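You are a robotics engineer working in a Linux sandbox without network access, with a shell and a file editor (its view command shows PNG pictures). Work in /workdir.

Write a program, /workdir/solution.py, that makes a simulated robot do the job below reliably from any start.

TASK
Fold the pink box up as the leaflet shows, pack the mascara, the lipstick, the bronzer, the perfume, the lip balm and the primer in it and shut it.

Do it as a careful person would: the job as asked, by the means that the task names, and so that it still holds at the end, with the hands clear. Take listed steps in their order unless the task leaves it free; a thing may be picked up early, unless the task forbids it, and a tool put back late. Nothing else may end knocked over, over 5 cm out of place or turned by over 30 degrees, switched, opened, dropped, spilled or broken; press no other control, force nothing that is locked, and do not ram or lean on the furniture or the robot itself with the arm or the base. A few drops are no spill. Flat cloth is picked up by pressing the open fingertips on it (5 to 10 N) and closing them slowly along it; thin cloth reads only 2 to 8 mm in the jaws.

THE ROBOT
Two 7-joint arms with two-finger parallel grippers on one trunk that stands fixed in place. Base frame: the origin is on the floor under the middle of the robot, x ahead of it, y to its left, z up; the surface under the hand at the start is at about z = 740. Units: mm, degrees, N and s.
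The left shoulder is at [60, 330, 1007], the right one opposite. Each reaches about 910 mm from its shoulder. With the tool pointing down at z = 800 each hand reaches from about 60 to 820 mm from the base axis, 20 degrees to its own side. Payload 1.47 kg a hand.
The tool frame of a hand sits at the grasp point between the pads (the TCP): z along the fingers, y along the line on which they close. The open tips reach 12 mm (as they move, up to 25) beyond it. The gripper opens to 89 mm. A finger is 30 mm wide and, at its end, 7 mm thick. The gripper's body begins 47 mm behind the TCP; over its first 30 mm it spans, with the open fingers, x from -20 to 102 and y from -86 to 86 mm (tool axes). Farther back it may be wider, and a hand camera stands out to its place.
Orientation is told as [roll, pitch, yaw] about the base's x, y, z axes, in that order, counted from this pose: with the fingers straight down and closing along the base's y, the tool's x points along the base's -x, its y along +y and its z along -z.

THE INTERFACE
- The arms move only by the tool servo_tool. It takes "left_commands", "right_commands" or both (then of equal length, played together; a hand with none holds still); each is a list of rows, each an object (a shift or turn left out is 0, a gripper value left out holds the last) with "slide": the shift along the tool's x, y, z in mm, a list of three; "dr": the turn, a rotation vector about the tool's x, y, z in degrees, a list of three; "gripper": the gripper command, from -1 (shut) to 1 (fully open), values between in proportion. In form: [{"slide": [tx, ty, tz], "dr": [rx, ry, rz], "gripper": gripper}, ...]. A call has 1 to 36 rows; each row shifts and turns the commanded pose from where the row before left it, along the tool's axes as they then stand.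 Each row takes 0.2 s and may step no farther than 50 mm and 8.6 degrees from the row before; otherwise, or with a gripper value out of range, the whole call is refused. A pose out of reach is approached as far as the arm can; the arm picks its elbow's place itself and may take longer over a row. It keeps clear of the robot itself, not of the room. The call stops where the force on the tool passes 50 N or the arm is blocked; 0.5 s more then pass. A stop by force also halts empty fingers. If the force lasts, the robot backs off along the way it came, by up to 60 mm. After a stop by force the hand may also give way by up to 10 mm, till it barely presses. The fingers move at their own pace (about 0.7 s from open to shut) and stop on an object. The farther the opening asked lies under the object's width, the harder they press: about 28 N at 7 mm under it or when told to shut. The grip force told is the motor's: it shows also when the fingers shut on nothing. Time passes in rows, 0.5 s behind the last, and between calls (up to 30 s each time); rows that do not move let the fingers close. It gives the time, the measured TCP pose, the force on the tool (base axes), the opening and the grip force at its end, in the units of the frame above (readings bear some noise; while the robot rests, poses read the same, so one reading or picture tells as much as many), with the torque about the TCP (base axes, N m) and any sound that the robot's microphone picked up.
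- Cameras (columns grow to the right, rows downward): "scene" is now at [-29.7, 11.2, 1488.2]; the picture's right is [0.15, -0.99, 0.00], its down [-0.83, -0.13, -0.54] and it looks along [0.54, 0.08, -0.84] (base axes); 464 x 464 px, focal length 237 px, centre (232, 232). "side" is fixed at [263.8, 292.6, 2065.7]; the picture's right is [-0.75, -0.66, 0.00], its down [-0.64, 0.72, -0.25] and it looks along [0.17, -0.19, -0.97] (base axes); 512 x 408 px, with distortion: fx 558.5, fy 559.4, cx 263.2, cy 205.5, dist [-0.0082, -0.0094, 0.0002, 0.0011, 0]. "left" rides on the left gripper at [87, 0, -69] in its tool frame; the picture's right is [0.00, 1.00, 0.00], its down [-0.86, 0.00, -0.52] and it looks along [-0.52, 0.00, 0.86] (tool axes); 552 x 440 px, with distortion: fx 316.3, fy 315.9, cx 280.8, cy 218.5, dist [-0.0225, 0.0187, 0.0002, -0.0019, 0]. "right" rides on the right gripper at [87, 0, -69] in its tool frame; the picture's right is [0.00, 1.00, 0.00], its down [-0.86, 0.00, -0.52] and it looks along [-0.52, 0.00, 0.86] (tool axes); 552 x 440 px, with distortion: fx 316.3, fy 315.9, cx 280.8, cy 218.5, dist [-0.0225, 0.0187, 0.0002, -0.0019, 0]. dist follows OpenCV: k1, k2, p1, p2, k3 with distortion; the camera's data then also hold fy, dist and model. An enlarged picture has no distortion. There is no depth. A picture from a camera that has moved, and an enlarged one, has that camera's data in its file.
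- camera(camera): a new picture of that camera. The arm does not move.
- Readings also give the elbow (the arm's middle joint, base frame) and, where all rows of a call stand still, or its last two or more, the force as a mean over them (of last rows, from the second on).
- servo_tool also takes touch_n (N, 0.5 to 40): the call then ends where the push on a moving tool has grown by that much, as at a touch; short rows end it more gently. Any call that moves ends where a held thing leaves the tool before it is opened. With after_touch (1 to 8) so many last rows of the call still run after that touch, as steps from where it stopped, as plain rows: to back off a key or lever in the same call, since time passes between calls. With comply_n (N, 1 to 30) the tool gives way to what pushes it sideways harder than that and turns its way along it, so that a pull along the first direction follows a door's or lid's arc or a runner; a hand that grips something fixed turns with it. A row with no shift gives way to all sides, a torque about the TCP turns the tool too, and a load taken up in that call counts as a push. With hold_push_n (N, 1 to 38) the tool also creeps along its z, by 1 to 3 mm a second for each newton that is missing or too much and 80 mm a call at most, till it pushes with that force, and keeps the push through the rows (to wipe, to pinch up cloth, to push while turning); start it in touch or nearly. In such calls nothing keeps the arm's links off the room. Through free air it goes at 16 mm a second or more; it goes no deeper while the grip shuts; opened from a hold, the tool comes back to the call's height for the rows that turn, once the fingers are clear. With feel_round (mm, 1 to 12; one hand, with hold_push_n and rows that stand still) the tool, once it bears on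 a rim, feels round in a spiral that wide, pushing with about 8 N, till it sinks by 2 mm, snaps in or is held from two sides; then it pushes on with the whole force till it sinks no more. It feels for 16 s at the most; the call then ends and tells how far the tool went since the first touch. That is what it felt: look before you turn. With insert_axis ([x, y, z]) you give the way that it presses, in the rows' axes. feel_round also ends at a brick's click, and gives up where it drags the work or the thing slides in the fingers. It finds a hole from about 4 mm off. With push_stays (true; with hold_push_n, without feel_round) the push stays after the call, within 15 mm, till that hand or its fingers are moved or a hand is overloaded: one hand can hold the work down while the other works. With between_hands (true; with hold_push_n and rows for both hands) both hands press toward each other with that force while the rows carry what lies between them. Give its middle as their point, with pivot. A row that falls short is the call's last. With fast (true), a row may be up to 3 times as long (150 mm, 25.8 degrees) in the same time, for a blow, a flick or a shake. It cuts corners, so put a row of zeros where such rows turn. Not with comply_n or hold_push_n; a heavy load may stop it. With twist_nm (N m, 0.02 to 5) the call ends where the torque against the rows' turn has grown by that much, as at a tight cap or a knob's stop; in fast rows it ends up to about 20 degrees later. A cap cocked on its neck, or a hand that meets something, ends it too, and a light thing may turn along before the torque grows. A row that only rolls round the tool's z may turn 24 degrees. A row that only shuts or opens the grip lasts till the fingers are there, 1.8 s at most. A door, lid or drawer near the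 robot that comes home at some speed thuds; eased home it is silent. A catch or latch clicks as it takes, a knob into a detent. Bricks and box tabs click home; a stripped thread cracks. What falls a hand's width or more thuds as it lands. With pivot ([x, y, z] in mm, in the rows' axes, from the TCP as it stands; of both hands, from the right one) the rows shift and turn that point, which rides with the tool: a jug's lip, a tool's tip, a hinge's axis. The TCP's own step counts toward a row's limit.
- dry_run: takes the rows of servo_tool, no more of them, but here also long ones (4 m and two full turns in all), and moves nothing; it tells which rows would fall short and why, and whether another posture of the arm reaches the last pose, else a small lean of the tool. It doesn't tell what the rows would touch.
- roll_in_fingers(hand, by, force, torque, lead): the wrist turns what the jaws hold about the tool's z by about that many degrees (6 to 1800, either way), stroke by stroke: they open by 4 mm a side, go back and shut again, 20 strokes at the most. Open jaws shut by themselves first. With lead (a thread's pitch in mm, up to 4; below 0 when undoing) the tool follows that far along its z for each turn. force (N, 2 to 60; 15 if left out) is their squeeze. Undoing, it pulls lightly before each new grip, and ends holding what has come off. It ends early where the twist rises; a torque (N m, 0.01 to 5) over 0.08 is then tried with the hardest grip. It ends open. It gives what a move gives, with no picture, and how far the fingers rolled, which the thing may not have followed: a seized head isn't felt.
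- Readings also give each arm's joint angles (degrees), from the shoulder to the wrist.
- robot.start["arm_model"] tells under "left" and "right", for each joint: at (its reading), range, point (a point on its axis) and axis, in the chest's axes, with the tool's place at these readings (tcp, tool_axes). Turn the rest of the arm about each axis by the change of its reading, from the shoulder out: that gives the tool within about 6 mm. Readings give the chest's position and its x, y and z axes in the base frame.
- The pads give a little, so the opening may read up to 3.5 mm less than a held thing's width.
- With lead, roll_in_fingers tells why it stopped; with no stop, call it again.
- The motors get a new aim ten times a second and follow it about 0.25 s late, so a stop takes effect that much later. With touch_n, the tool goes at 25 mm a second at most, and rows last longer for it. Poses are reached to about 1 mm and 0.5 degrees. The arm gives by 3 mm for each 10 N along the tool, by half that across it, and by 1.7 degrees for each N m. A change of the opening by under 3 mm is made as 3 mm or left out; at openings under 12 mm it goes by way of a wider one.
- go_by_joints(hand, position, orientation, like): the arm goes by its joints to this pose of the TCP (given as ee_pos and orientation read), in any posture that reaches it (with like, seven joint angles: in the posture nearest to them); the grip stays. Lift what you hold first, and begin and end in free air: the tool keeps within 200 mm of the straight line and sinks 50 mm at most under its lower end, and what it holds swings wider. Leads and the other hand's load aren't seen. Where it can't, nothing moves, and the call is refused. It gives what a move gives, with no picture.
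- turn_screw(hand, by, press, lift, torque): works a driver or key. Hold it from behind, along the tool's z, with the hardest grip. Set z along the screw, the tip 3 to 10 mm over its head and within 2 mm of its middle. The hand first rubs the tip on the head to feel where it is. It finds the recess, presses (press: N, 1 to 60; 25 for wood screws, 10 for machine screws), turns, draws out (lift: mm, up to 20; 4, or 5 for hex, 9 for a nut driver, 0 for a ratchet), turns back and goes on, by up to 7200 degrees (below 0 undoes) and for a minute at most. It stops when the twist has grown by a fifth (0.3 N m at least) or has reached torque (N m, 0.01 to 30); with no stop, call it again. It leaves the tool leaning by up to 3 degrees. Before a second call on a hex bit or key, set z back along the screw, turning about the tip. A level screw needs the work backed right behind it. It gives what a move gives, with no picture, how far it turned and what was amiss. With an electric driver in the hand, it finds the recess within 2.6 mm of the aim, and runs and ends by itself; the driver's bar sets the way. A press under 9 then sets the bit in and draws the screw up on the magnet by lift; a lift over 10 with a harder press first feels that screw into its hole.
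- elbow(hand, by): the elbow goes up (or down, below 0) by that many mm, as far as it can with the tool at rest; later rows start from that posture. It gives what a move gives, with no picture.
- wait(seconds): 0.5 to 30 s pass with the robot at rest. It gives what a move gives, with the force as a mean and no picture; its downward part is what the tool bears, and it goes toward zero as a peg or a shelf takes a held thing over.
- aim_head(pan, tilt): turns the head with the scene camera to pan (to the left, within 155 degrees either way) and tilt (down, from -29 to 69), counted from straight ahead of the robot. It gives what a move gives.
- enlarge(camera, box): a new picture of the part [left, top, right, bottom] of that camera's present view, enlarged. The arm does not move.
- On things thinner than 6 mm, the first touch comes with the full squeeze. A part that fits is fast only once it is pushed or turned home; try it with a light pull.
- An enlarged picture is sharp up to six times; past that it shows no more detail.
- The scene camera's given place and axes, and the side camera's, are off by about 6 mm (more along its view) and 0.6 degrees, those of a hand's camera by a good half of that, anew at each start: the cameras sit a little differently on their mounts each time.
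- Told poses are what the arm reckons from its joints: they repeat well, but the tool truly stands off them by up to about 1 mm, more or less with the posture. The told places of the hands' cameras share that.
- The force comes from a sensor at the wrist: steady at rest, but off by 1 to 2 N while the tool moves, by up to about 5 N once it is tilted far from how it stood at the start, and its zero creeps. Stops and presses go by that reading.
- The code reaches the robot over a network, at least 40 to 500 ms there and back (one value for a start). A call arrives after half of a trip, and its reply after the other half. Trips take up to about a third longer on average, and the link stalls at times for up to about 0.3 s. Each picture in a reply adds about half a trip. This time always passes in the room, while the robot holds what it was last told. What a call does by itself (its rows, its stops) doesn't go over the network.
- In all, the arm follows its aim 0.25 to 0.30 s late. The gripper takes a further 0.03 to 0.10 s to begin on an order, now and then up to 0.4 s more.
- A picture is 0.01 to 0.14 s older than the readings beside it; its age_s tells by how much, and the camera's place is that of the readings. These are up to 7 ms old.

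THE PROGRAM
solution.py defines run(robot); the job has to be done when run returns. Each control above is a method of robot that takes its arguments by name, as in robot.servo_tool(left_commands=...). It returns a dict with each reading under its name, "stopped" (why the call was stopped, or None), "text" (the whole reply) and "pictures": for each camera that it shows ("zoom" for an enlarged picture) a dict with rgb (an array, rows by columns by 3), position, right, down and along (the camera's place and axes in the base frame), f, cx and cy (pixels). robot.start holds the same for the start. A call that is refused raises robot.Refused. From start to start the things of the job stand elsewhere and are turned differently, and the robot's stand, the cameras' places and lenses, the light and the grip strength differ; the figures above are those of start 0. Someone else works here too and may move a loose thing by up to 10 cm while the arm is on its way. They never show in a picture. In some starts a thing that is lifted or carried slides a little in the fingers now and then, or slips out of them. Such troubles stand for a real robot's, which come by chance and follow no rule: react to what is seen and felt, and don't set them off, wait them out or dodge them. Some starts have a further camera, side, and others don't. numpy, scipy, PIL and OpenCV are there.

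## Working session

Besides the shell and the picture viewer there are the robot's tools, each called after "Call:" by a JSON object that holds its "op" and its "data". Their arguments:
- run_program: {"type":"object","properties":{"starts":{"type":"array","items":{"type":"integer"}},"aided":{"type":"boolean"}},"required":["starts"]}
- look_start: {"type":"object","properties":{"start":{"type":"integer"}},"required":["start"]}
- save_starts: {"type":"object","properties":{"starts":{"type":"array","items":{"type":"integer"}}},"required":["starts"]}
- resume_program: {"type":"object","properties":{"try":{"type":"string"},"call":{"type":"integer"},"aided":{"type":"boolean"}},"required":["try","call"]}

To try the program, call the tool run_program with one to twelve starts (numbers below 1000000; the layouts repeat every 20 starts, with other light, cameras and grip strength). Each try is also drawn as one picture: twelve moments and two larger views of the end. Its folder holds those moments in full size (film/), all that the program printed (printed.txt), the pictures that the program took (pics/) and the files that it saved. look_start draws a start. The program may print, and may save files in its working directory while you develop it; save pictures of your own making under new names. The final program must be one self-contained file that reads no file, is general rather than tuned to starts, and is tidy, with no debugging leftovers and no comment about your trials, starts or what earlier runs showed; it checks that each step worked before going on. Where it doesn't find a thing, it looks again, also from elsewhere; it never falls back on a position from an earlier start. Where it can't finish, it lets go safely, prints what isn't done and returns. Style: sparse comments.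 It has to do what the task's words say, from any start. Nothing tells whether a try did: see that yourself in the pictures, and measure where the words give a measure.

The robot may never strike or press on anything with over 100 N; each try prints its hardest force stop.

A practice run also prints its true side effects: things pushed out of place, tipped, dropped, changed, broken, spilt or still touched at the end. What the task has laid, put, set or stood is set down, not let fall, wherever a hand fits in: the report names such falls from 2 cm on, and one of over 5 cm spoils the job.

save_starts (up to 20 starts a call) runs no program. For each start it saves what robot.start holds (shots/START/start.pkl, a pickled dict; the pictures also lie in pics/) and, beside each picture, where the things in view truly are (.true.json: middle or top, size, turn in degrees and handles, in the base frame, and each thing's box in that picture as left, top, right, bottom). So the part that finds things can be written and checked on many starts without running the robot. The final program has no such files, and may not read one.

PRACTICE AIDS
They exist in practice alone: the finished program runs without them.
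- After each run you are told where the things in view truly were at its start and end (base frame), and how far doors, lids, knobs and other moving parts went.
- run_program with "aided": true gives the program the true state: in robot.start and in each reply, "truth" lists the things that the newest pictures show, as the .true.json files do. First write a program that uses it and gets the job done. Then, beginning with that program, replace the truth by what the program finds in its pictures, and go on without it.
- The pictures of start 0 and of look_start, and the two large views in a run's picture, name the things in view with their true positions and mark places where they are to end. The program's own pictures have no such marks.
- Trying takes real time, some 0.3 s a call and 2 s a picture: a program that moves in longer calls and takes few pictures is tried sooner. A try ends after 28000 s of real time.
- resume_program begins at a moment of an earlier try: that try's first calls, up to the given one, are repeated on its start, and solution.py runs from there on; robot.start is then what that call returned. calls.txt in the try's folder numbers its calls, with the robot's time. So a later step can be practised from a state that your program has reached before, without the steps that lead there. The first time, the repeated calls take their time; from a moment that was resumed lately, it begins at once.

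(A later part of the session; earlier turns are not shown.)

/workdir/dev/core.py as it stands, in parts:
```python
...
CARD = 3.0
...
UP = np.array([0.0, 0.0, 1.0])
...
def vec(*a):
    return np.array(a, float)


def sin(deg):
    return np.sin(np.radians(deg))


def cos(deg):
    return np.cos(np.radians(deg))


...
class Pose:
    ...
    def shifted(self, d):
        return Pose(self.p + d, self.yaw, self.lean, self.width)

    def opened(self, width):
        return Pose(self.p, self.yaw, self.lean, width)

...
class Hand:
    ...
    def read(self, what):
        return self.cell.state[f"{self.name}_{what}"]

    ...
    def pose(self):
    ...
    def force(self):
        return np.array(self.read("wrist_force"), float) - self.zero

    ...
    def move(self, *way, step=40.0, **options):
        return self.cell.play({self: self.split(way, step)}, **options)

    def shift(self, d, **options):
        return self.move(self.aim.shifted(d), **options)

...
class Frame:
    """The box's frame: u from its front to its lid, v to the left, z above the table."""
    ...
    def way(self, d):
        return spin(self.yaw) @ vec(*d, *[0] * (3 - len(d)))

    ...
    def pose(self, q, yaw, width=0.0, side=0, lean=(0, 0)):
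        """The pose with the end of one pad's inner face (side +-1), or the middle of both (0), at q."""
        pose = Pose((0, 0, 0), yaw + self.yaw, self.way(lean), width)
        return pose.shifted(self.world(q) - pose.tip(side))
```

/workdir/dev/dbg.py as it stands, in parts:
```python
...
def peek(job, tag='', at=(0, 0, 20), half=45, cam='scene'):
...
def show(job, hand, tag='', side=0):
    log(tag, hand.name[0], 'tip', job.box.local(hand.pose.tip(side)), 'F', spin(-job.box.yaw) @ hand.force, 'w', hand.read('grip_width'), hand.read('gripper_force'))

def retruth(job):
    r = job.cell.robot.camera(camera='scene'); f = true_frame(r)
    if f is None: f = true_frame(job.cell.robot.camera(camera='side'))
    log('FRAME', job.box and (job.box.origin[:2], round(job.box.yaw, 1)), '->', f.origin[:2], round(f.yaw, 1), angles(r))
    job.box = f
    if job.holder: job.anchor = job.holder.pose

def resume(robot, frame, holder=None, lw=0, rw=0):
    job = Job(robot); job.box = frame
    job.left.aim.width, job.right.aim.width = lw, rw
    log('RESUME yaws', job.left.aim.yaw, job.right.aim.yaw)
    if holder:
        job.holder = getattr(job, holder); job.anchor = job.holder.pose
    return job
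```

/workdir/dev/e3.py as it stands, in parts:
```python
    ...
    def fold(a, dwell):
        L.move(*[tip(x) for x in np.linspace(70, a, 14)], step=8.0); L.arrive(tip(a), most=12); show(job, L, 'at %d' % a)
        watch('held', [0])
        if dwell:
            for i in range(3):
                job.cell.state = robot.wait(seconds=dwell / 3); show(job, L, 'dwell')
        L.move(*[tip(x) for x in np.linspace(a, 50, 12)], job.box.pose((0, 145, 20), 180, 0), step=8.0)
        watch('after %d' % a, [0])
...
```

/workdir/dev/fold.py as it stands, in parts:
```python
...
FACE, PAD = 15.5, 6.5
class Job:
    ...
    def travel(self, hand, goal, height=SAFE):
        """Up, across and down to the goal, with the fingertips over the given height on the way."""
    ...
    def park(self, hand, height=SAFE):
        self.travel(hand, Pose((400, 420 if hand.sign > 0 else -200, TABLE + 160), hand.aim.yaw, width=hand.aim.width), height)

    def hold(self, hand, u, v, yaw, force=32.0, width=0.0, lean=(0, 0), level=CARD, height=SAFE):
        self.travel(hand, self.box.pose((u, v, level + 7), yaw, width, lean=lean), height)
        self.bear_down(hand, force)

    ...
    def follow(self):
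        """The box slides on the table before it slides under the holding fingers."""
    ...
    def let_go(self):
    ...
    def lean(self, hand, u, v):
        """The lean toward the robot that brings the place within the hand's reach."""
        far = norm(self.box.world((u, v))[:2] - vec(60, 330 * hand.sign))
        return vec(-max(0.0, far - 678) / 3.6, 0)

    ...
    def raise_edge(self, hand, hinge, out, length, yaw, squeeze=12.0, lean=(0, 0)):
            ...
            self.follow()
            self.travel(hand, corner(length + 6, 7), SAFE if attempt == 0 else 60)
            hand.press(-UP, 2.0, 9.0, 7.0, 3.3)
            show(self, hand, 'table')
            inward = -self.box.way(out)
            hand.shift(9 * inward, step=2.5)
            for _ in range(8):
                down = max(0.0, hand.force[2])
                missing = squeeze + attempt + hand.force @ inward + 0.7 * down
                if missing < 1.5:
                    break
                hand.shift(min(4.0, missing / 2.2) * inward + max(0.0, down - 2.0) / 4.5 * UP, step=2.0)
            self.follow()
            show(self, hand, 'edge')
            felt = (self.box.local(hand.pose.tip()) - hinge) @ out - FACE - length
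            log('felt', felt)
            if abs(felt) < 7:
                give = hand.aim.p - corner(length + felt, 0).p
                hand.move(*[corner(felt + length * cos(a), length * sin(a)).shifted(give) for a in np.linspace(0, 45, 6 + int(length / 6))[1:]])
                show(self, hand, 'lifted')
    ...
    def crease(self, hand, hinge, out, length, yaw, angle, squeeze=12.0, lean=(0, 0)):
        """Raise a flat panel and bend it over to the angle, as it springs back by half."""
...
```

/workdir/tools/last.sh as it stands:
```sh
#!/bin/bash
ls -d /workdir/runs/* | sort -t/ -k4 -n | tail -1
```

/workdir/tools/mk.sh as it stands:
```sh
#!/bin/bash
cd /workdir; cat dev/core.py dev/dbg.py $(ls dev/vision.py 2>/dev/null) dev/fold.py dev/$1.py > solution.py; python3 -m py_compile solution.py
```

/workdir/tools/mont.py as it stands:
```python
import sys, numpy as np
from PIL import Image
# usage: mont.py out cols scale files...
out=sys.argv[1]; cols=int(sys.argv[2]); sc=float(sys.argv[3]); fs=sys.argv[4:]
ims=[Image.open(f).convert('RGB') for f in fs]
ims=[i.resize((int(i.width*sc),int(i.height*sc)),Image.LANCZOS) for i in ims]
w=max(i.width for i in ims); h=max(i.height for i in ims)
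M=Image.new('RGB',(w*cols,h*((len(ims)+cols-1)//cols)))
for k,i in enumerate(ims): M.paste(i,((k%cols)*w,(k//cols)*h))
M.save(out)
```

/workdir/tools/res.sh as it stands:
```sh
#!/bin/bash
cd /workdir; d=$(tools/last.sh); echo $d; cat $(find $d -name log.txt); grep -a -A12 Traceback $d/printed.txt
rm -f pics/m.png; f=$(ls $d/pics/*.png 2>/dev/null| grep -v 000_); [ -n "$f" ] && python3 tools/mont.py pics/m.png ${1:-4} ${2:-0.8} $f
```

```bash
cd /workdir; python3 -c "
import json
t=json.load(open('shots/0/pics/000_side.true.json'))
print(t.keys())
for x in (t if isinstance(t,list) else t.get('things',t)):
    if 'moves' in x: print({k:v for k,v in x.items() if k not in('box','moves')})
"; for r in 052 053 054 055; do echo == $r; ls runs/${r}_start0; cat $(find runs/${r}_start0 -name log.txt) | cut -c1-260; done
```

```text
dict_keys(['time_s', 'things'])
{'name': 'pink box right side', 'centre': [428.0, 57.0, 741.0], 'axis': [-1.0, 0.01, 0.0], 'pivot': [429.0, 79.0, 741.0], 'now': 0.0, 'shut_open': [90.0, 0.0]}
{'name': 'pink box back wall', 'centre': [523.0, 179.0, 741.0], 'axis': [-0.01, -1.0, 0.0], 'pivot': [501.0, 179.0, 741.0], 'now': -0.0, 'shut_open': [90.0, 0.0]}
{'name': 'pink box right back ear', 'centre': [521.0, 56.0, 741.0], 'handles': [[539.0, 60.0, 741.0]], 'axis': [-0.01, -1.0, 0.0], 'pivot': [497.0, 56.0, 741.0], 'now': 0.0, 'shut_open': [90.0, 0.0]}
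{'name': 'pink box front wall', 'centre': [336.0, 181.0, 741.0], 'axis': [0.01, 1.0, 0.0], 'pivot': [358.0, 181.0, 741.0], 'now': -0.0, 'shut_open': [90.0, 0.0]}
{'name': 'pink box right front ear', 'centre': [333.0, 58.0, 741.0], 'handles': [[312.0, 62.0, 741.0]], 'axis': [0.01, 1.0, 0.0], 'pivot': [360.0, 57.0, 741.0], 'now': 0.0, 'shut_open': [90.0, 0.0]}
{'name': 'pink box wall top', 'centre': [311.0, 181.0, 741.0], 'axis': [0.01, 1.0, 0.0], 'pivot': [315.0, 181.0, 741.0], 'now': -0.0, 'shut_open': [90.0, 0.0]}
{'name': 'pink box inner wall', 'centre': [287.0, 181.0, 741.0], 'handles': [[274.0, 182.0, 741.0]], 'axis': [0.01, 1.0, 0.0], 'pivot': [308.0, 181.0, 741.0], 'now': -0.0, 'shut_open': [90.0, 0.0]}
== 052
calls.txt
film
film.png
log.txt
pics
printed.txt
solution.py
RESUME yaws 180.10008726650693 -86.90008726650692
up l tip [ 63.3  10.1 152.2] F [ 0.6 -0.   0.6] w 0.0 21.6
SEE up t=627 bwall=85 Lbear=89 Llidwing=90 lid=19 lidflap=88 Rbear=89 Rlidwing=90 walltop=85 [([399.0, 223.0, 741.0], -87.0, 0)]
lid 115 l tip [ 39.7   9.8 151.4] F [ 0.6 -0.2 -0.1] w 0.0 22.2
SEE lid t=629 bwall=85 Lbear=89 Llidwing=90 lid=20 lidflap=88 Rbear=89 Rlidwing=90 walltop=85 [([376.0, 221.0, 741.0], -85.0, 0)]
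lid 130 l tip [ 13.5  10.3 135.6] F [ 1.1 -0.2  1.2] w 0.0 22.2
SEE lid t=630 bwall=91 Lbear=90 Llidwing=90 lid=28 lidflap=88 Rbear=90 Rlidwing=90 walltop=85 [([376.0, 221.0, 741.0], -85.0, 0)]
lid 140 l tip [ -1.2   9.7 121.3] F [1.1 0.5 1.1] w 0.0 22.7
SEE lid t=631 bwall=91 innerwall=94 Lbear=90 Llidwing=90 lid=40 lidflap=88 Rlidwing=90 walltop=85 [([375.0, 221.0, 741.0], -85.0, 0)]
lid 150 l tip [-13.6  10.4 104.7] F [ 1.  -0.5  0.9] w 0.0 22.7
SEE lid t=633 bwall=91 fwall=89 innerwall=94 Llidwing=90 lid=52 lidflap=88 Rlidwing=90 walltop=85 [([375.0, 221.0, 741.0], -85.0, 0)]
lid 158 l tip [-21.1   9.2  90.2] F [ 0.6 -0.9  1.3] w 0.0 22.5
SEE lid t=634 bwall=91 fwall=89 innerwall=94 Llidwing=90 lid=61 lidflap=88 Rlidwing=90 walltop=85 [([375.0, 221.0, 741.0], -85.0, 0)]
lid 164 l tip [-25.1   9.6  77.9] F [-0.3 -0.2  1.5] w 0.0 22.2
SEE lid t=635 bwall=91 fwall=89 innerwall=94 Llidwing=90 lid=69 lidflap=88 Rlidwing=90 walltop=85 [([375.0, 221.0, 741.0], -85.0, 0)]
lid 168 l tip [-27.    9.7  70.3] F [-0.3 -0.4  1.6] w 0.0 21.7
SEE lid t=636 bwall=91 fwall=89 innerwall=94 Llidwing=90 Lside=89 lid=74 lidflap=88 walltop=85 [([375.0, 221.0, 741.0], -85.0, 0)]
lid 172 l tip [-23.9   9.8  69.1] F [ 2.7  2.3 14.3] w 0.0 22.2
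SEE lid t=637 bwall=86 fwall=89 innerwall=94 Llidwing=90 Lside=89 lid=78 lidflap=83 walltop=85 [([375.0, 221.0, 741.0], -85.0, 0)]
== 053
calls.txt
film
film.png
log.txt
pics
printed.txt
solution.py
RESUME yaws 180.10008726650693 -86.90008726650692
horn r tip [-72.6 -51.4  45.1] F [-0.9 -2.4  6.8] w 0.0 17.9
FRAME (array([399., 223.]), 2.9) -> [400. 224.] 2.9 bwall=40 fwall=89 innerwall=94 Llidwing=90 Lside=89 Rbear=89 Rside=90 walltop=85
horn r tip [-73.7 -52.4  45.1] F [-0.9 -2.4  6.8] w 0.0 17.9
up l tip [ 62.4  39.3 151.9] F [ 0.7 -0.3  0.3] w 0.0 22.9
SEE up t=637 fwall=89 innerwall=94 Llidwing=90 lid=19 lidflap=88 Rlidwing=90 Rside=90 walltop=85 [([400.0, 224.0, 741.0], -87.0, 0)]
lid 115 l tip [ 39.3  40.2 151.4] F [ 1.1 -0.3  0.5] w 0.0 22.9
 r tip [-73.7 -52.1  45.1] F [-1.  -2.3  7. ] w 0.0 18.2
SEE lid t=639 fwall=89 innerwall=94 Llidwing=90 lid=24 lidflap=88 Rlidwing=90 Rside=90 walltop=85 [([400.0, 224.0, 741.0], -87.0, 0)]
lid 130 l tip [ 12.7  39.4 135.2] F [1.9 0.7 0.2] w 0.0 22.3
 r tip [-73.7 -52.1  45.1] F [-1.1 -1.9  7.3] w 0.0 18.6
SEE lid t=641 fwall=89 innerwall=94 Llidwing=90 lid=39 lidflap=88 Rlidwing=90 Rside=90 walltop=85 [([400.0, 224.0, 742.0], -87.0, 0)]
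lid 145 l tip [ -8.9  39.8 112.4] F [1.1 0.5 0.6] w 0.0 22.3
 r tip [-73.7 -52.1  45.1] F [-1.1 -2.   6.9] w 0.0 18.5
SEE lid t=642 fwall=89 innerwall=94 Llidwing=90 lid=54 lidflap=88 Rlidwing=90 Rside=90 walltop=85 [([400.0, 224.0, 741.0], -87.0, 0)]
lid 158 l tip [-20.5  40.   90.6] F [2.3 0.3 2.3] w 0.0 22.5
 r tip [-73.8 -52.   45. ] F [-1.1 -1.7  6.7] w 0.0 19.7
SEE lid t=644 fwall=89 innerwall=94 Llidwing=90 lid=67 lidflap=95 Rlidwing=90 Rside=90 walltop=85 [([400.0, 224.0, 742.0], -87.0, 0)]
lid 164 l tip [-25.9  39.8  77.9] F [0.6 0.3 1.4] w 0.0 21.9
 r tip [-73.9 -52.   45.1] F [-1.1 -1.6  6.6] w 0.0 18.8
SEE lid t=645 fwall=89 innerwall=94 Llidwing=90 Lside=89 lid=73 lidflap=105 Rlidwing=90 walltop=85 [([399.0, 224.0, 741.0], -87.0, 0)]
lid 168 l tip [-27.7  39.8  70.4] F [1.2 0.4 2. ] w 0.0 21.7
 r tip [-73.9 -52.   45.1] F [-1.3 -1.7  6.7] w 0.0 18.8
SEE lid t=646 fwall=89 innerwall=94 Llidwing=90 Lside=89 lid=77 lidflap=106 Rlidwing=90 walltop=85 [([399.0, 224.0, 741.0], -87.0, 0)]
lid 172 l tip [-28.1  39.6  63.2] F [2.3 0.3 2.5] w 0.0 21.9
 r tip [-74.1 -52.   45. ] F [-1.3 -1.5  6.4] w 0.0 21.5
SEE lid t=647 fwall=89 innerwall=94 Llidwing=90 Lside=89 lid=81 lidflap=108 Rlidwing=90 walltop=85 [([399.0, 224.0, 741.0], -87.0, 0)]
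lid 175 l tip [-30.5  40.2  57.3] F [0.8 0.6 0.9] w 0.0 22.2
SEE lid t=650 fwall=89 innerwall=94 Lbear=90 Llidwing=90 Lside=89 lid=84 lidflap=95 walltop=85 [([400.0, 224.0, 741.0], -87.0, 0)]
lid 178 l tip [-31.2  40.2  51. ] F [0.2 0.4 0.9] w 0.0 22.3
SEE lid t=652 fwall=89 innerwall=94 Lbear=90 Llidwing=90 Lside=89 lid=87 lidflap=93 walltop=85 [([400.0, 224.0, 741.0], -87.0, 0)]
lid 180 l tip [-31.   40.3  47.2] F [ 0.2 -0.2  1.2] w 0.0 22.0
SEE lid t=653 fwall=89 innerwall=94 Lbear=90 Llidwing=90 Lside=89 lid=89 lidflap=91 walltop=85 [([400.0, 224.0, 741.0], -87.0, 0)]
lid 181 l tip [-31.   40.   45.6] F [0.1 0.3 1.6] w 0.0 22.4
SEE lid t=654 fwall=89 innerwall=94 Lbear=90 Llidwing=90 Lside=89 lid=90 lidflap=90 walltop=85 [([400.0, 224.0, 741.0], -87.0, 0)]
lid 182 l tip [-30.8  39.9  43.6] F [-0.1  0.4  1.6] w 0.0 22.7
SEE lid t=654 fwall=89 innerwall=94 Lbear=90 Llidwing=90 Lside=89 lid=91 lidflap=90 walltop=85 [([400.0, 224.0, 741.0], -87.0, 0)]
lid 183 l tip [-30.9  40.1  41.4] F [-0.2  0.1  2.3] w 0.0 22.0
SEE lid t=655 fwall=89 innerwall=94 Lbear=90 Llidwing=90 Lside=89 lid=92 lidflap=90 walltop=85 [([400.0, 224.0, 741.0], -87.0, 0)]
SEE free t=658 fwall=89 innerwall=94 Llidwing=90 Lside=89 lid=79 lidflap=90 Rlidwing=90 walltop=85 [([400.0, 224.0, 741.0], -87.0, 0)]
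SEE free t=658 fwall=89 innerwall=94 Llidwing=90 Lside=89 lid=79 lidflap=90 Rlidwing=90 walltop=85 [([400.0, 224.0, 741.0], -87.0, 0)]
== 054
calls.txt
film
film.png
log.txt
pics
printed.txt
solution.py
RESUME yaws 183.0 2.9123528306887465
down l tip [-30.4  40.   41. ] F [-0.9  1.1  8.2] w 0.0 22.2
SEE lid t=660 fwall=89 innerwall=94 Lbear=90 Llidwing=90 Lside=89 lid=93 lidflap=89 walltop=85 [([400.0, 224.0, 741.0], -87.0, 0)]
down l tip [-30.   40.1  40.8] F [-2.5  1.9 13.8] w 0.0 22.0
SEE lid t=661 fwall=89 innerwall=94 Lbear=90 Llidwing=90 Lside=89 lid=94 lidflap=88 walltop=85 [([400.0, 224.0, 741.0], -87.0, 0)]
down l tip [-28.8  40.   40.5] F [-4.3  2.8 19.5] w 0.0 22.0
SEE lid t=662 fwall=89 innerwall=94 Lbear=89 Llidwing=90 Lside=90 lid=95 lidflap=86 walltop=85 [([400.0, 224.0, 741.0], -87.0, 0)]
down l tip [-28.3  40.   40.3] F [-6.2  4.4 28. ] w 0.0 21.9
SEE lid t=662 fwall=89 innerwall=94 Lbear=89 Llidwing=90 Lside=90 lid=96 lidflap=86 walltop=85 [([400.0, 224.0, 741.0], -87.0, 0)]
SEE free t=665 fwall=89 innerwall=94 Lbear=89 Llidwing=90 Lside=90 lid=89 lidflap=89 walltop=85 [([400.0, 224.0, 741.0], -87.0, 0)]
SEE free t=670 fwall=89 innerwall=94 Llidwing=90 Lside=90 lid=61 lidflap=90 Rlidwing=90 walltop=85 [([400.0, 224.0, 741.0], -87.0, 0)]
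== 055
calls.txt
film
film.png
log.txt
pics
printed.txt
solution.py
RESUME yaws 270.59930185677973 -269.80000000000007
FRAME (array([455., 221.]), 0.7) -> [450. 220.] 0.7 bwall=-0 Lbear=89 Llidwing=90 lid=0 lidflap=0 Rbear=89 Rlidwing=90 Rside=89
hold r tip [190.2 -29.5   5.8] F [-4.9 -5.2 25.2] w 0.0 22.5
FRAME (array([400. , 222.8]), 0.7) -> [399. 223.] 0.7 bwall=-0 Lbear=89 Llidwing=90 lid=0 lidflap=0 Rbear=89 Rlidwing=90 Rside=89
table l tip [301.2  29.9   0.6] F [-1.2  0.7  3.4] w 0.0 21.8
edge l tip [297.4  30.4   0.8] F [10.7 -1.3  0.1] w 0.0 22.0
felt 1.9483925880678612
lifted l tip [282.   29.2  20.9] F [-0.4 -0.2 -0.4] w 0.0 22.0
table l tip [301.7  31.1   0.7] F [-0.5  0.5  3.9] w 0.0 22.4
edge l tip [296.7  31.9   1.3] F [12.5  0.1  0.1] w 0.0 21.5
felt 1.1830613565374506
lifted l tip [280.8  30.9  21.2] F [0.  0.3 0.2] w 0.0 22.3
table l tip [301.7  29.2   0.5] F [ 0.6 -0.2  2. ] w 0.0 21.9
edge l tip [295.3  30.8   1.5] F [13.5 -0.1  0. ] w 0.0 22.3
felt -0.17063232548713358
lifted l tip [279.7  28.9  22.4] F [-0.1  0.2  0. ] w 0.0 22.9
table l tip [302.1  29.1   0.5] F [-0.4  0.   4.2] w 0.0 22.3
edge l tip [294.   31.1   1.9] F [14.7 -0.6  0.1] w 0.0 21.9
felt -1.4758552724945844
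lifted l tip [276.7  27.9  22.7] F [ 0.1 -0.1  0.2] w 0.0 22.6
```

```bash
cd /workdir; python3 - <<'EOF'
import re
s=open('dev/fold.py').read()
s=s.replace("missing = squeeze + attempt + hand.force @ inward + 0.7 * down","missing = squeeze * (1 + 0.15 * attempt) + hand.force @ inward + 0.7 * down")
s=s.replace("hand.shift(min(4.0, missing / 2.2) * inward + max(0.0, down - 2.0) / 4.5 * UP, step=2.0)","hand.shift(min(4.0, missing / 2.2) * inward + np.clip((hand.force[2] - 3.0) / 5.0, -0.4, 1.0) * UP, step=2.0)")
open('dev/fold.py','w').write(s)
EOF
cat > dev/e13.py <<'EOF'

def run(robot):
    job = resume(robot, Frame(455, 221, 0.7), 'left', 0, 0)
    L, R = job.left, job.right
    job.let_go()
    job.travel(L, job.box.pose((300, 150, 120), 180))
    job.box = Frame(450, 220, 0.7)
    job.travel(R, job.box.pose((0, -101, 25), -180, 30), 100)
    R.move(*[R.aim.opened(0)] * 3)
    R.shift(vec(-53, 0, 0), step=10.0)
    R.move(*[R.aim.opened(30)] * 3)
    job.box.origin[0] -= 53
    job.hold(R, 170, 0, 0, lean=(-20, -12), level=CARD + 5)
    retruth(job)
    job.crease(L, (247, 5), (1, 0), 33, 180, 95, squeeze=19, lean=job.lean(L, 300, 5))
    job.let_go()
    job.travel(L, job.box.pose((310, 10, 60), 180), 60)
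    job.hold(R, -20, -30, 0, lean=(-22, -8), level=CARD + 7)
    retruth(job)
    def corner(r, z):
        return job.box.pose((71.5 + r + FACE, 10, z), 180)
    job.travel(L, corner(210, 3), 60)
    L.move(corner(191, 3), step=5); show(job, L, 'flap'); peek(job, 'squeezed', (200, 0, 20), 50)
    def at(a):
        r = np.interp(a, [45, 60, 75, 90, 105], [177, 175, 170, 160, 152])
        return corner(r * cos(a) + np.interp(a, [0, 30], [14, 0]), r * sin(a) + np.interp(a, [0, 45], [3, 0]))
    for a in (15, 30, 45, 60, 75, 90, 103):
        L.move(at(a - 12), at(a - 9), at(a - 6), at(a - 3), at(a), step=10.0); job.follow(); show(job, L, 'arc %d' % a); peek(job, 'arc', (100, 0, 80), 60)
    L.move(*[at(b).shifted(job.box.way((8, 0, 0))) for b in range(a, 54, -10)], corner(160, 130), step=15.0)
    peek(job, 'free', (80, 0, 80), 60)
    job.let_go()
    job.park(R)
    retruth(job)
EOF
tools/mk.sh e13
```

```text
(no output)
```

Call:
{"op": "resume_program", "data": {"try": "044_start0", "call": 241, "aided": true}}

```text
start 0: the program ran to its end; ended at 446 s after 58 calls; force stops 0; side effects: none; picture: runs/056_start0/film.png
truly, at the start (base frame, mm): pink box middle [430.0, 180.0, 741.0], turned -91.0 degrees; mascara middle [505.0, -78.0, 757.0], turned -105.0 degrees; pink box inside top [431.0, 180.0, 743.0], turned -91.0 degrees; lipstick middle [582.0, -86.0, 758.0], turned -105.0 degrees; bronzer middle [425.0, -30.0, 757.0], turned -105.0 degrees; perfume middle [558.0, -177.0, 761.0], turned -105.0 degrees; lip balm middle [460.0, -163.0, 758.0], turned -105.0 degrees; primer middle [398.0, -122.0, 760.0], turned -105.0 degrees; pink box right side middle [428.0, 57.0, 741.0], turned to 0.0 degrees (shut 90.0, open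 0.0); pink box back wall middle [523.0, 179.0, 741.0], turned to -0.0 degrees (shut 90.0, open 0.0); pink box right back ear middle [521.0, 56.0, 741.0], turned to 0.0 degrees (shut 90.0, open 0.0); pink box front wall middle [336.0, 181.0, 741.0], turned to -0.0 degrees (shut 90.0, open 0.0); pink box right front ear middle [333.0, 58.0, 741.0], turned to 0.0 degrees (shut 90.0, open 0.0); pink box wall top middle [311.0, 181.0, 741.0], turned to -0.0 degrees (shut 90.0, open 0.0); small work board middle [486.0, -104.0, 744.0], turned -105.0 degrees; pink box inner wall middle [287.0, 181.0, 741.0], turned to -0.0 degrees (shut 90.0, open 0.0)
truly, at the end (base frame, mm): pink box middle [394.0, 218.0, 741.0], turned -89.0 degrees; mascara middle [505.0, -78.0, 757.0], turned -105.0 degrees; pink box inside top [395.0, 218.0, 743.0], turned -89.0 degrees; lipstick middle [582.0, -86.0, 758.0], turned -105.0 degrees; bronzer middle [425.0, -30.0, 757.0], turned -105.0 degrees; perfume middle [558.0, -177.0, 761.0], turned -105.0 degrees; lip balm middle [460.0, -163.0, 758.0], turned -105.0 degrees; primer middle [398.0, -122.0, 760.0], turned -105.0 degrees; pink box lid flap middle [600.0, 222.0, 859.0], turned to 43.8 degrees (shut 90.0, open 0.0); pink box lid middle [554.0, 221.0, 794.0], turned to 41.1 degrees (shut 90.0, open 0.0); pink box left lid wing middle [542.0, 318.0, 807.0], turned to 89.7 degrees (shut 90.0, open 0.0); pink box right lid wing middle [546.0, 124.0, 807.0], turned to 90.4 degrees (shut 90.0, open 0.0); small work board middle [486.0, -104.0, 744.0], turned -105.0 degrees; pink box back wall middle [487.0, 220.0, 744.0], turned to 5.4 degrees (shut 90.0, open 0.0); pink box left back ear middle [461.0, 297.0, 763.0], turned to 88.9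 degrees (shut 90.0, open 0.0); pink box right back ear middle [464.0, 142.0, 763.0], turned to 89.3 degrees (shut 90.0, open 0.0)
truly, parts that move: pink box right side turns from 90 (shut) to 0 (open) degrees: 0 at the start, 0 to 89.3 on the way, 89.3 at the end; pink box back wall turns from 90 (shut) to 0 (open) degrees: -0 at the start, -0.1 to 20.3 on the way, 5.4 at the end; pink box right back ear turns from 90 (shut) to 0 (open) degrees: 0 at the start, 0 to 90.3 on the way, 89.3 at the end; pink box front wall turns from 90 (shut) to 0 (open) degrees: -0 at the start, -0 to 89.3 on the way, 89.3 at the end; pink box right front ear turns from 90 (shut) to 0 (open) degrees: 0 at the start, 0 to 0 on the way, 0 at the end; pink box wall top turns from 90 (shut) to 0 (open) degrees: -0 at the start, -0 to 85.4 on the way, 85.4 at the end; pink box inner wall turns from 90 (shut) to 0 (open) degrees: -0 at the start, -0 to 93.6 on the way, 93.6 at the end; pink box left lid wing turns from 90 (shut) to 0 (open) degrees: 89.7 at the start, 89.7 to 89.7 on the way, 89.7 at the end
```

```bash
cd /workdir; tools/res.sh 5 0.6
```

```text
/workdir/runs/056_start0
RESUME yaws 270.59930185677973 -269.80000000000007
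hold r tip [169.8   1.3   7.7] F [-4.1 -5.5 26.2] w 0.0 22.3
FRAME (array([399.1, 222.4]), 0.6) -> [398. 223.] 0.7 bwall=-0 Lbear=89 Llidwing=90 lid=0 lidflap=0 Rbear=89 Rlidwing=90 Rside=89
table l tip [302.5   5.2  -0.1] F [ 1.6 -0.3  2.9] w 0.0 22.5
edge l tip [297.2   5.8   1.4] F [18.2  0.3  0. ] w 0.0 21.7
felt 1.7026491105626747
lifted l tip [285.9   6.3  26.3] F [11.8  2.3  5.5] w 0.0 22.3
over l tip [266.1   5.2  23.8] F [4.  0.4 2.2] w 0.0 21.7
SEE over t=402 bwall=-0 Lbear=89 Llidwing=90 lid=0 lidflap=85 Rbear=89 Rlidwing=90 Rside=89 [([395.0, 224.0, 742.0], -89.0, 0)]
SEE free t=406 bwall=-0 Lbear=89 Llidwing=90 lid=0 lidflap=44 Rbear=89 Rlidwing=90 Rside=89 [([395.0, 224.0, 742.0], -89.0, 0)]
hold r tip [-20.1 -29.4   7.8] F [-2.4 -7.9 31. ] w 0.0 22.5
FRAME (array([396.9, 225.9]), 0.9) -> [395. 221.] 1.1 bwall=0 fwall=89 Lbear=89 Lside=89 lidflap=44 Rbear=89 Rside=89 walltop=85
flap l tip [279.6   9.8   4.9] F [3.4 0.1 1.5] w 0.0 22.0
SEE squeezed t=425 bwall=0 fwall=89 Llidwing=90 lid=-0 lidflap=64 Rbear=89 Rside=89 walltop=85 [([395.0, 221.0, 741.0], -89.0, 0)]
arc 15 l tip [265.1   9.9  47.7] F [2.4 0.8 0. ] w 0.0 22.2
SEE arc t=426 bwall=7 fwall=89 innerwall=94 lid=8 lidflap=66 Rbear=89 Rside=89 walltop=85 [([395.0, 221.0, 741.0], -89.0, 0)]
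arc 30 l tip [242.2   9.6  91.1] F [4.8 0.2 1.4] w 0.0 21.8
SEE arc t=428 bwall=15 fwall=89 innerwall=94 lid=17 lidflap=60 Rbear=89 Rside=89 walltop=85 [([395.0, 221.0, 741.0], -89.0, 0)]
arc 45 l tip [212.2   9.6 124.8] F [2.3 0.2 0.5] w 0.0 21.8
SEE arc t=430 bwall=17 fwall=89 innerwall=94 lid=34 lidflap=50 Rbear=89 Rside=89 walltop=85 [([395.0, 221.0, 741.0], -89.0, 0)]
arc 60 l tip [174.6   9.8 151.1] F [1.4 0.2 0.2] w 0.0 21.9
SEE arc t=432 bwall=20 fwall=89 innerwall=94 lid=47 lidflap=49 Rbear=89 Rside=89 walltop=85 [([395.0, 221.0, 741.0], -89.0, 0)]
arc 75 l tip [130.8   9.7 163.8] F [ 1.5 -0.4  0.9] w 0.0 22.4
SEE arc t=433 bwall=20 fwall=89 innerwall=94 lid=63 lidflap=49 Rbear=89 Rside=89 walltop=85 [([395.0, 221.0, 741.0], -89.0, 0)]
arc 90 l tip [ 87.    9.5 160.1] F [1.  0.6 1.1] w 0.0 22.4
SEE arc t=435 bwall=17 fwall=89 innerwall=94 lid=82 lidflap=49 Rbear=89 Rside=89 walltop=85 [([395.0, 221.0, 741.0], -89.0, 0)]
arc 103 l tip [ 52.4   9.5 148.7] F [0.9 0.1 1.6] w 0.0 22.5
SEE arc t=437 bwall=17 fwall=89 innerwall=94 lid=91 lidflap=61 Rbear=90 Rside=89 walltop=85 [([395.0, 221.0, 741.0], -89.0, 0)]
SEE free t=440 bwall=5 fwall=89 innerwall=94 lid=42 lidflap=44 Rbear=89 Rside=89 walltop=85 [([395.0, 221.0, 741.0], -89.0, 0)]
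FRAME (array([395. , 221.5]), 1.1) -> [394. 218.] 1.1 bwall=5 Lbear=89 Llidwing=90 lid=41 lidflap=44 Rbear=89 Rlidwing=90
```

View /workdir/pics/m.png

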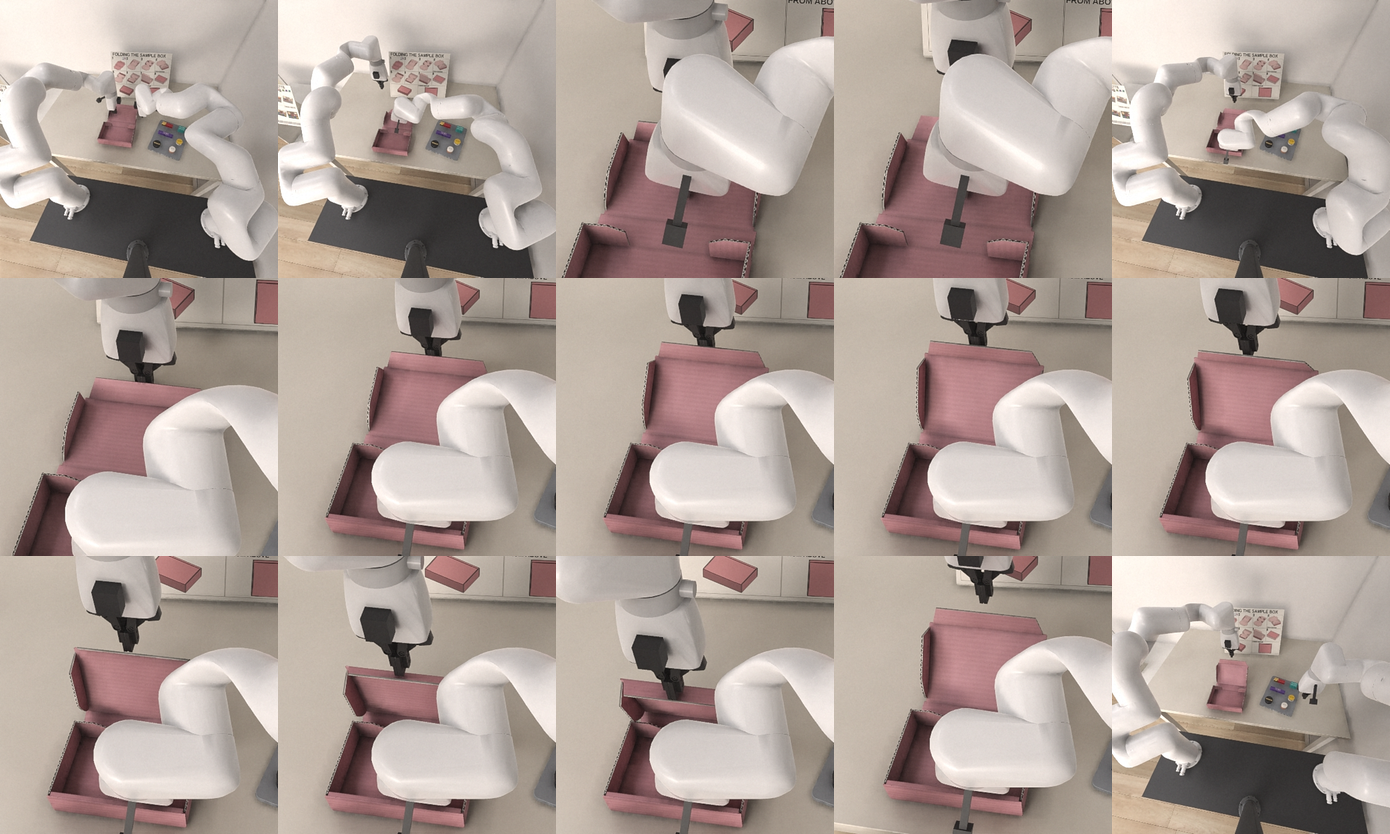

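```bash
cd /workdir; cat runs/056_start0/calls.txt | tail -62 | cut -c1-170
```

```text
238 349.8 s enlarge
239 352.2 s servo_tool
240 352.2 s enlarge
241 352.3 s camera
242 353.9 s servo_tool
243 358.2 s servo_tool
244 362.8 s servo_tool
245 365.2 s servo_tool
246 367.6 s servo_tool
247 369.4 s servo_tool
248 370.8 s servo_tool
249 378.0 s servo_tool
250 380.8 s servo_tool
251 382.2 s servo_tool
252 383.1 s servo_tool
253 383.9 s servo_tool
254 385.3 s servo_tool
255 385.3 s camera
256 387.5 s servo_tool
257 390.6 s servo_tool
258 391.8 s servo_tool
259 392.6 s servo_tool
260 394.0 s servo_tool
261 395.2 s servo_tool
262 396.2 s servo_tool
263 397.1 s servo_tool
264 399.7 s servo_tool
265 402.3 s servo_tool
266 402.3 s enlarge
267 405.8 s servo_tool
268 405.8 s enlarge
269 407.5 s servo_tool
270 409.3 s servo_tool
271 412.5 s servo_tool
272 415.1 s servo_tool
273 416.5 s servo_tool
274 417.3 s servo_tool
275 418.7 s servo_tool
276 418.8 s camera
277 420.2 s servo_tool
278 423.3 s servo_tool
279 424.7 s servo_tool
280 424.8 s enlarge
281 426.4 s servo_tool
282 426.4 s enlarge
283 428.1 s servo_tool
284 428.1 s enlarge
285 429.8 s servo_tool
286 429.8 s enlarge
287 431.5 s servo_tool
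288 431.5 s enlarge
289 433.2 s servo_tool
290 433.2 s enlarge
291 434.9 s servo_tool
292 434.9 s enlarge
293 436.6 s servo_tool
294 436.6 s enlarge
295 440.4 s servo_tool
296 440.5 s enlarge
297 442.1 s servo_tool
298 446.1 s servo_tool
299 446.2 s camera
```

```bash
cd /workdir; cat >> dev/fold.py <<'EOF'

    def raise_back(self):
        """Lead the lid up by its flap, drawn taut so that the back wall bends and not the lid's own crease."""
        hand = self.left
        def pinch(a, taut=2.0, width=0.0):
            flap = np.clip(a + 46, 90, 126)
            r = 175.5 + taut
            return self.box.pose((71.5 + r * cos(a) + 6 * cos(flap), 50, CARD / 2 + r * sin(a) + 6 * sin(flap)), 270, width, lean=(90 - flap, 0))
        def astride(width):
            return self.box.pose((247 - min(8, width / 2), 50, 7.5), 270, width, -1)
        self.travel(hand, astride(50), 60)
        hand.move(astride(36), astride(24), astride(14), *[pinch(0, 0)] * 3)
        show(self, hand, 'pinched'); peek(self, 'pinched', (200, 0, 20), 50)
        for b in (15, 30, 45, 60, 75, 90):
            hand.move(*[pinch(a) for a in range(b - 12, b + 1, 3)])
            self.follow(); show(self, hand, 'arc %d' % b); peek(self, 'arc', (100, 0, 80), 60)
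        hand.move(*[pinch(a, 0) for a in range(85, 40, -5)])
        show(self, hand, 'back')
        hand.move(*[pinch(45, 0, 26)] * 3)
        hand.shift(45 * UP, step=12.0)
        peek(self, 'free', (100, 0, 80), 60)
EOF
cat > dev/e13.py <<'EOF'

def run(robot):
    job = resume(robot, Frame(455, 221, 0.7), 'left', 0, 0)
    L, R = job.left, job.right
    job.let_go()
    job.travel(L, job.box.pose((300, 150, 120), 180))
    job.box = Frame(450, 220, 0.7)
    job.travel(R, job.box.pose((0, -101, 25), -180, 30), 100)
    R.move(*[R.aim.opened(0)] * 3)
    R.shift(vec(-53, 0, 0), step=10.0)
    R.move(*[R.aim.opened(30)] * 3)
    job.box.origin[0] -= 53
    job.hold(R, 170, 0, 0, lean=(-20, -12), level=CARD + 5)
    retruth(job)
    job.crease(L, (247, 5), (1, 0), 33, 180, 95, squeeze=19, lean=job.lean(L, 300, 5))
    job.let_go()
    job.travel(L, job.box.pose((310, 10, 60), 180), 60)
    job.hold(R, -15, -30, 0, lean=(-15, -20), level=CARD + 7)
    retruth(job)
    job.raise_back()
    job.let_go()
    job.park(R)
    retruth(job)
EOF
tools/mk.sh e13
```

```text
(no output)
```

Call:
{"op": "resume_program", "data": {"try": "044_start0", "call": 241, "aided": true}}

```text
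start 0: the program ran to its end; ended at 454 s after 60 calls; force stops 0; side effects: none; picture: runs/057_start0/film.png
truly, at the start (base frame, mm): pink box middle [430.0, 180.0, 741.0], turned -91.0 degrees; mascara middle [505.0, -78.0, 757.0], turned -105.0 degrees; pink box inside top [431.0, 180.0, 743.0], turned -91.0 degrees; lipstick middle [582.0, -86.0, 758.0], turned -105.0 degrees; bronzer middle [425.0, -30.0, 757.0], turned -105.0 degrees; perfume middle [558.0, -177.0, 761.0], turned -105.0 degrees; lip balm middle [460.0, -163.0, 758.0], turned -105.0 degrees; primer middle [398.0, -122.0, 760.0], turned -105.0 degrees; pink box right side middle [428.0, 57.0, 741.0], turned to 0.0 degrees (shut 90.0, open 0.0); pink box back wall middle [523.0, 179.0, 741.0], turned to -0.0 degrees (shut 90.0, open 0.0); pink box right back ear middle [521.0, 56.0, 741.0], turned to 0.0 degrees (shut 90.0, open 0.0); pink box front wall middle [336.0, 181.0, 741.0], turned to -0.0 degrees (shut 90.0, open 0.0); pink box right front ear middle [333.0, 58.0, 741.0], turned to 0.0 degrees (shut 90.0, open 0.0); pink box wall top middle [311.0, 181.0, 741.0], turned to -0.0 degrees (shut 90.0, open 0.0); small work board middle [486.0, -104.0, 744.0], turned -105.0 degrees; pink box inner wall middle [287.0, 181.0, 741.0], turned to -0.0 degrees (shut 90.0, open 0.0)
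truly, at the end (base frame, mm): pink box middle [393.0, 218.0, 741.0], turned -88.0 degrees; mascara middle [505.0, -78.0, 757.0], turned -105.0 degrees; pink box inside top [395.0, 218.0, 743.0], turned -88.0 degrees; lipstick middle [582.0, -86.0, 758.0], turned -105.0 degrees; bronzer middle [425.0, -30.0, 757.0], turned -105.0 degrees; perfume middle [558.0, -177.0, 761.0], turned -105.0 degrees; lip balm middle [460.0, -163.0, 758.0], turned -105.0 degrees; primer middle [398.0, -122.0, 760.0], turned -105.0 degrees; pink box lid flap middle [620.0, 224.0, 849.0], turned to 46.1 degrees (shut 90.0, open 0.0); pink box left lid wing middle [550.0, 320.0, 813.0], turned to 89.7 degrees (shut 90.0, open 0.0); pink box lid middle [559.0, 223.0, 798.0], turned to -0.0 degrees (shut 90.0, open 0.0); pink box right lid wing middle [555.0, 126.0, 813.0], turned to 90.4 degrees (shut 90.0, open 0.0); small work board middle [486.0, -104.0, 744.0], turned -105.0 degrees; pink box left back ear middle [460.0, 298.0, 763.0], turned to 88.8 degrees (shut 90.0, open 0.0); pink box back wall middle [483.0, 221.0, 753.0], turned to 31.0 degrees (shut 90.0, open 0.0); pink box right back ear middle [464.0, 143.0, 763.0], turned to 89.2 degrees (shut 90.0, open 0.0)
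truly, parts that move: pink box right side turns from 90 (shut) to 0 (open) degrees: 0 at the start, 0 to 89.3 on the way, 89.3 at the end; pink box back wall turns from 90 (shut) to 0 (open) degrees: -0 at the start, -0.1 to 81.7 on the way, 31 at the end; pink box right back ear turns from 90 (shut) to 0 (open) degrees: 0 at the start, 0 to 89.2 on the way, 89.2 at the end; pink box front wall turns from 90 (shut) to 0 (open) degrees: -0 at the start, -0 to 89.3 on the way, 89.3 at the end; pink box right front ear turns from 90 (shut) to 0 (open) degrees: 0 at the start, 0 to 0 on the way, 0 at the end; pink box wall top turns from 90 (shut) to 0 (open) degrees: -0 at the start, -0 to 85.4 on the way, 85.4 at the end; pink box inner wall turns from 90 (shut) to 0 (open) degrees: -0 at the start, -0 to 93.6 on the way, 93.6 at the end; pink box left lid wing turns from 90 (shut) to 0 (open) degrees: 89.7 at the start, 89.7 to 89.7 on the way, 89.7 at the end
```

```bash
cd /workdir; tools/res.sh 5 0.6; tail -1 $(tools/last.sh)/calls.txt
```

```text
/workdir/runs/057_start0
RESUME yaws 270.59930185677973 -269.80000000000007
hold r tip [169.8   1.3   7.7] F [-4.1 -5.5 26.2] w 0.0 22.3
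FRAME (array([399.1, 222.4]), 0.6) -> [398. 223.] 0.7 bwall=-0 Lbear=89 Llidwing=90 lid=0 lidflap=0 Rbear=89 Rlidwing=90 Rside=89
table l tip [302.5   5.2  -0.1] F [ 1.6 -0.3  2.9] w 0.0 22.5
edge l tip [297.2   5.8   1.4] F [18.2  0.3  0. ] w 0.0 21.7
felt 1.7026491105626747
lifted l tip [285.9   6.3  26.3] F [11.8  2.3  5.5] w 0.0 22.3
over l tip [266.1   5.2  23.8] F [4.  0.4 2.2] w 0.0 21.7
SEE over t=402 bwall=-0 Lbear=89 Llidwing=90 lid=0 lidflap=85 Rbear=89 Rlidwing=90 Rside=89 [([395.0, 224.0, 742.0], -89.0, 0)]
SEE free t=406 bwall=-0 Lbear=89 Llidwing=90 lid=0 lidflap=44 Rbear=89 Rlidwing=90 Rside=89 [([395.0, 224.0, 742.0], -89.0, 0)]
hold r tip [-14.5 -29.8   6.5] F [-2.2 -7.3 30. ] w 0.0 22.9
FRAME (array([397. , 225.9]), 0.6) -> [395. 221.] 1.1 bwall=0 fwall=89 Lbear=89 Lside=89 lidflap=44 Rbear=89 Rside=89 walltop=85
pinched l tip [248.   49.4  11.4] F [0.1 0.8 4.9] w 2.9 25.0
SEE pinched t=430 bwall=0 fwall=89 Llidwing=90 lid=-0 lidflap=90 Rbear=89 Rside=89 walltop=85 [([395.0, 221.0, 741.0], -89.0, 0)]
arc 15 l tip [242.5  48.8  53.9] F [ 1.2  1.4 -0.1] w 2.9 24.7
SEE arc t=432 fwall=89 innerwall=94 Llidwing=90 lid=8 lidflap=74 Rbear=89 Rside=89 walltop=85 [([395.0, 222.0, 741.0], -89.0, 0)]
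arc 30 l tip [225.1  49.3  96.1] F [-0.7 -2.1 -1.4] w 2.9 25.0
SEE arc t=434 fwall=89 innerwall=94 Llidwing=90 lid=13 lidflap=58 Rbear=89 Rside=89 walltop=85 [([395.0, 222.0, 741.0], -89.0, 0)]
arc 45 l tip [197.8  50.  133.2] F [ 0.9  0.3 -0.4] w 2.9 24.9
SEE arc t=437 fwall=89 innerwall=94 Llidwing=90 lid=13 lidflap=44 Rbear=89 Rside=89 walltop=85 [([395.0, 222.0, 741.0], -89.0, 0)]
arc 60 l tip [159.4  48.6 161.6] F [ 2.  -0.3  1.1] w 2.9 25.0
SEE arc t=438 fwall=89 innerwall=94 Llidwing=90 lid=12 lidflap=44 Rbear=89 Rside=89 walltop=85 [([396.0, 222.0, 741.0], -89.0, 0)]
arc 75 l tip [114.9  49.1 179.1] F [ 1.2 -3.   1. ] w 2.9 25.0
SEE arc t=440 bwall=66 fwall=89 innerwall=94 Llidwing=90 lidflap=44 Rbear=89 Rside=89 walltop=85 [([396.0, 222.0, 741.0], -89.0, 0)]
arc 90 l tip [ 68.7  49.4 185. ] F [ 1.4 -2.4  1.1] w 2.9 25.5
SEE arc t=442 bwall=82 fwall=89 innerwall=94 Llidwing=90 lidflap=34 Rbear=89 Rside=89 walltop=85 [([396.0, 222.0, 741.0], -89.0, 0)]
back l tip [197.   51.9 134. ] F [2.8 0.5 2.8] w 2.9 24.8
SEE free t=448 bwall=32 fwall=89 innerwall=94 Lside=89 lidflap=46 Rbear=89 Rside=89 walltop=85 [([396.0, 223.0, 741.0], -89.0, 0)]
FRAME (array([395.3, 222.1]), 1.1) -> [393. 218.] 1.8 bwall=31 Lbear=89 Llidwing=90 lid=-0 lidflap=46 Rbear=89 Rlidwing=90
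301 454.0 s camera
```

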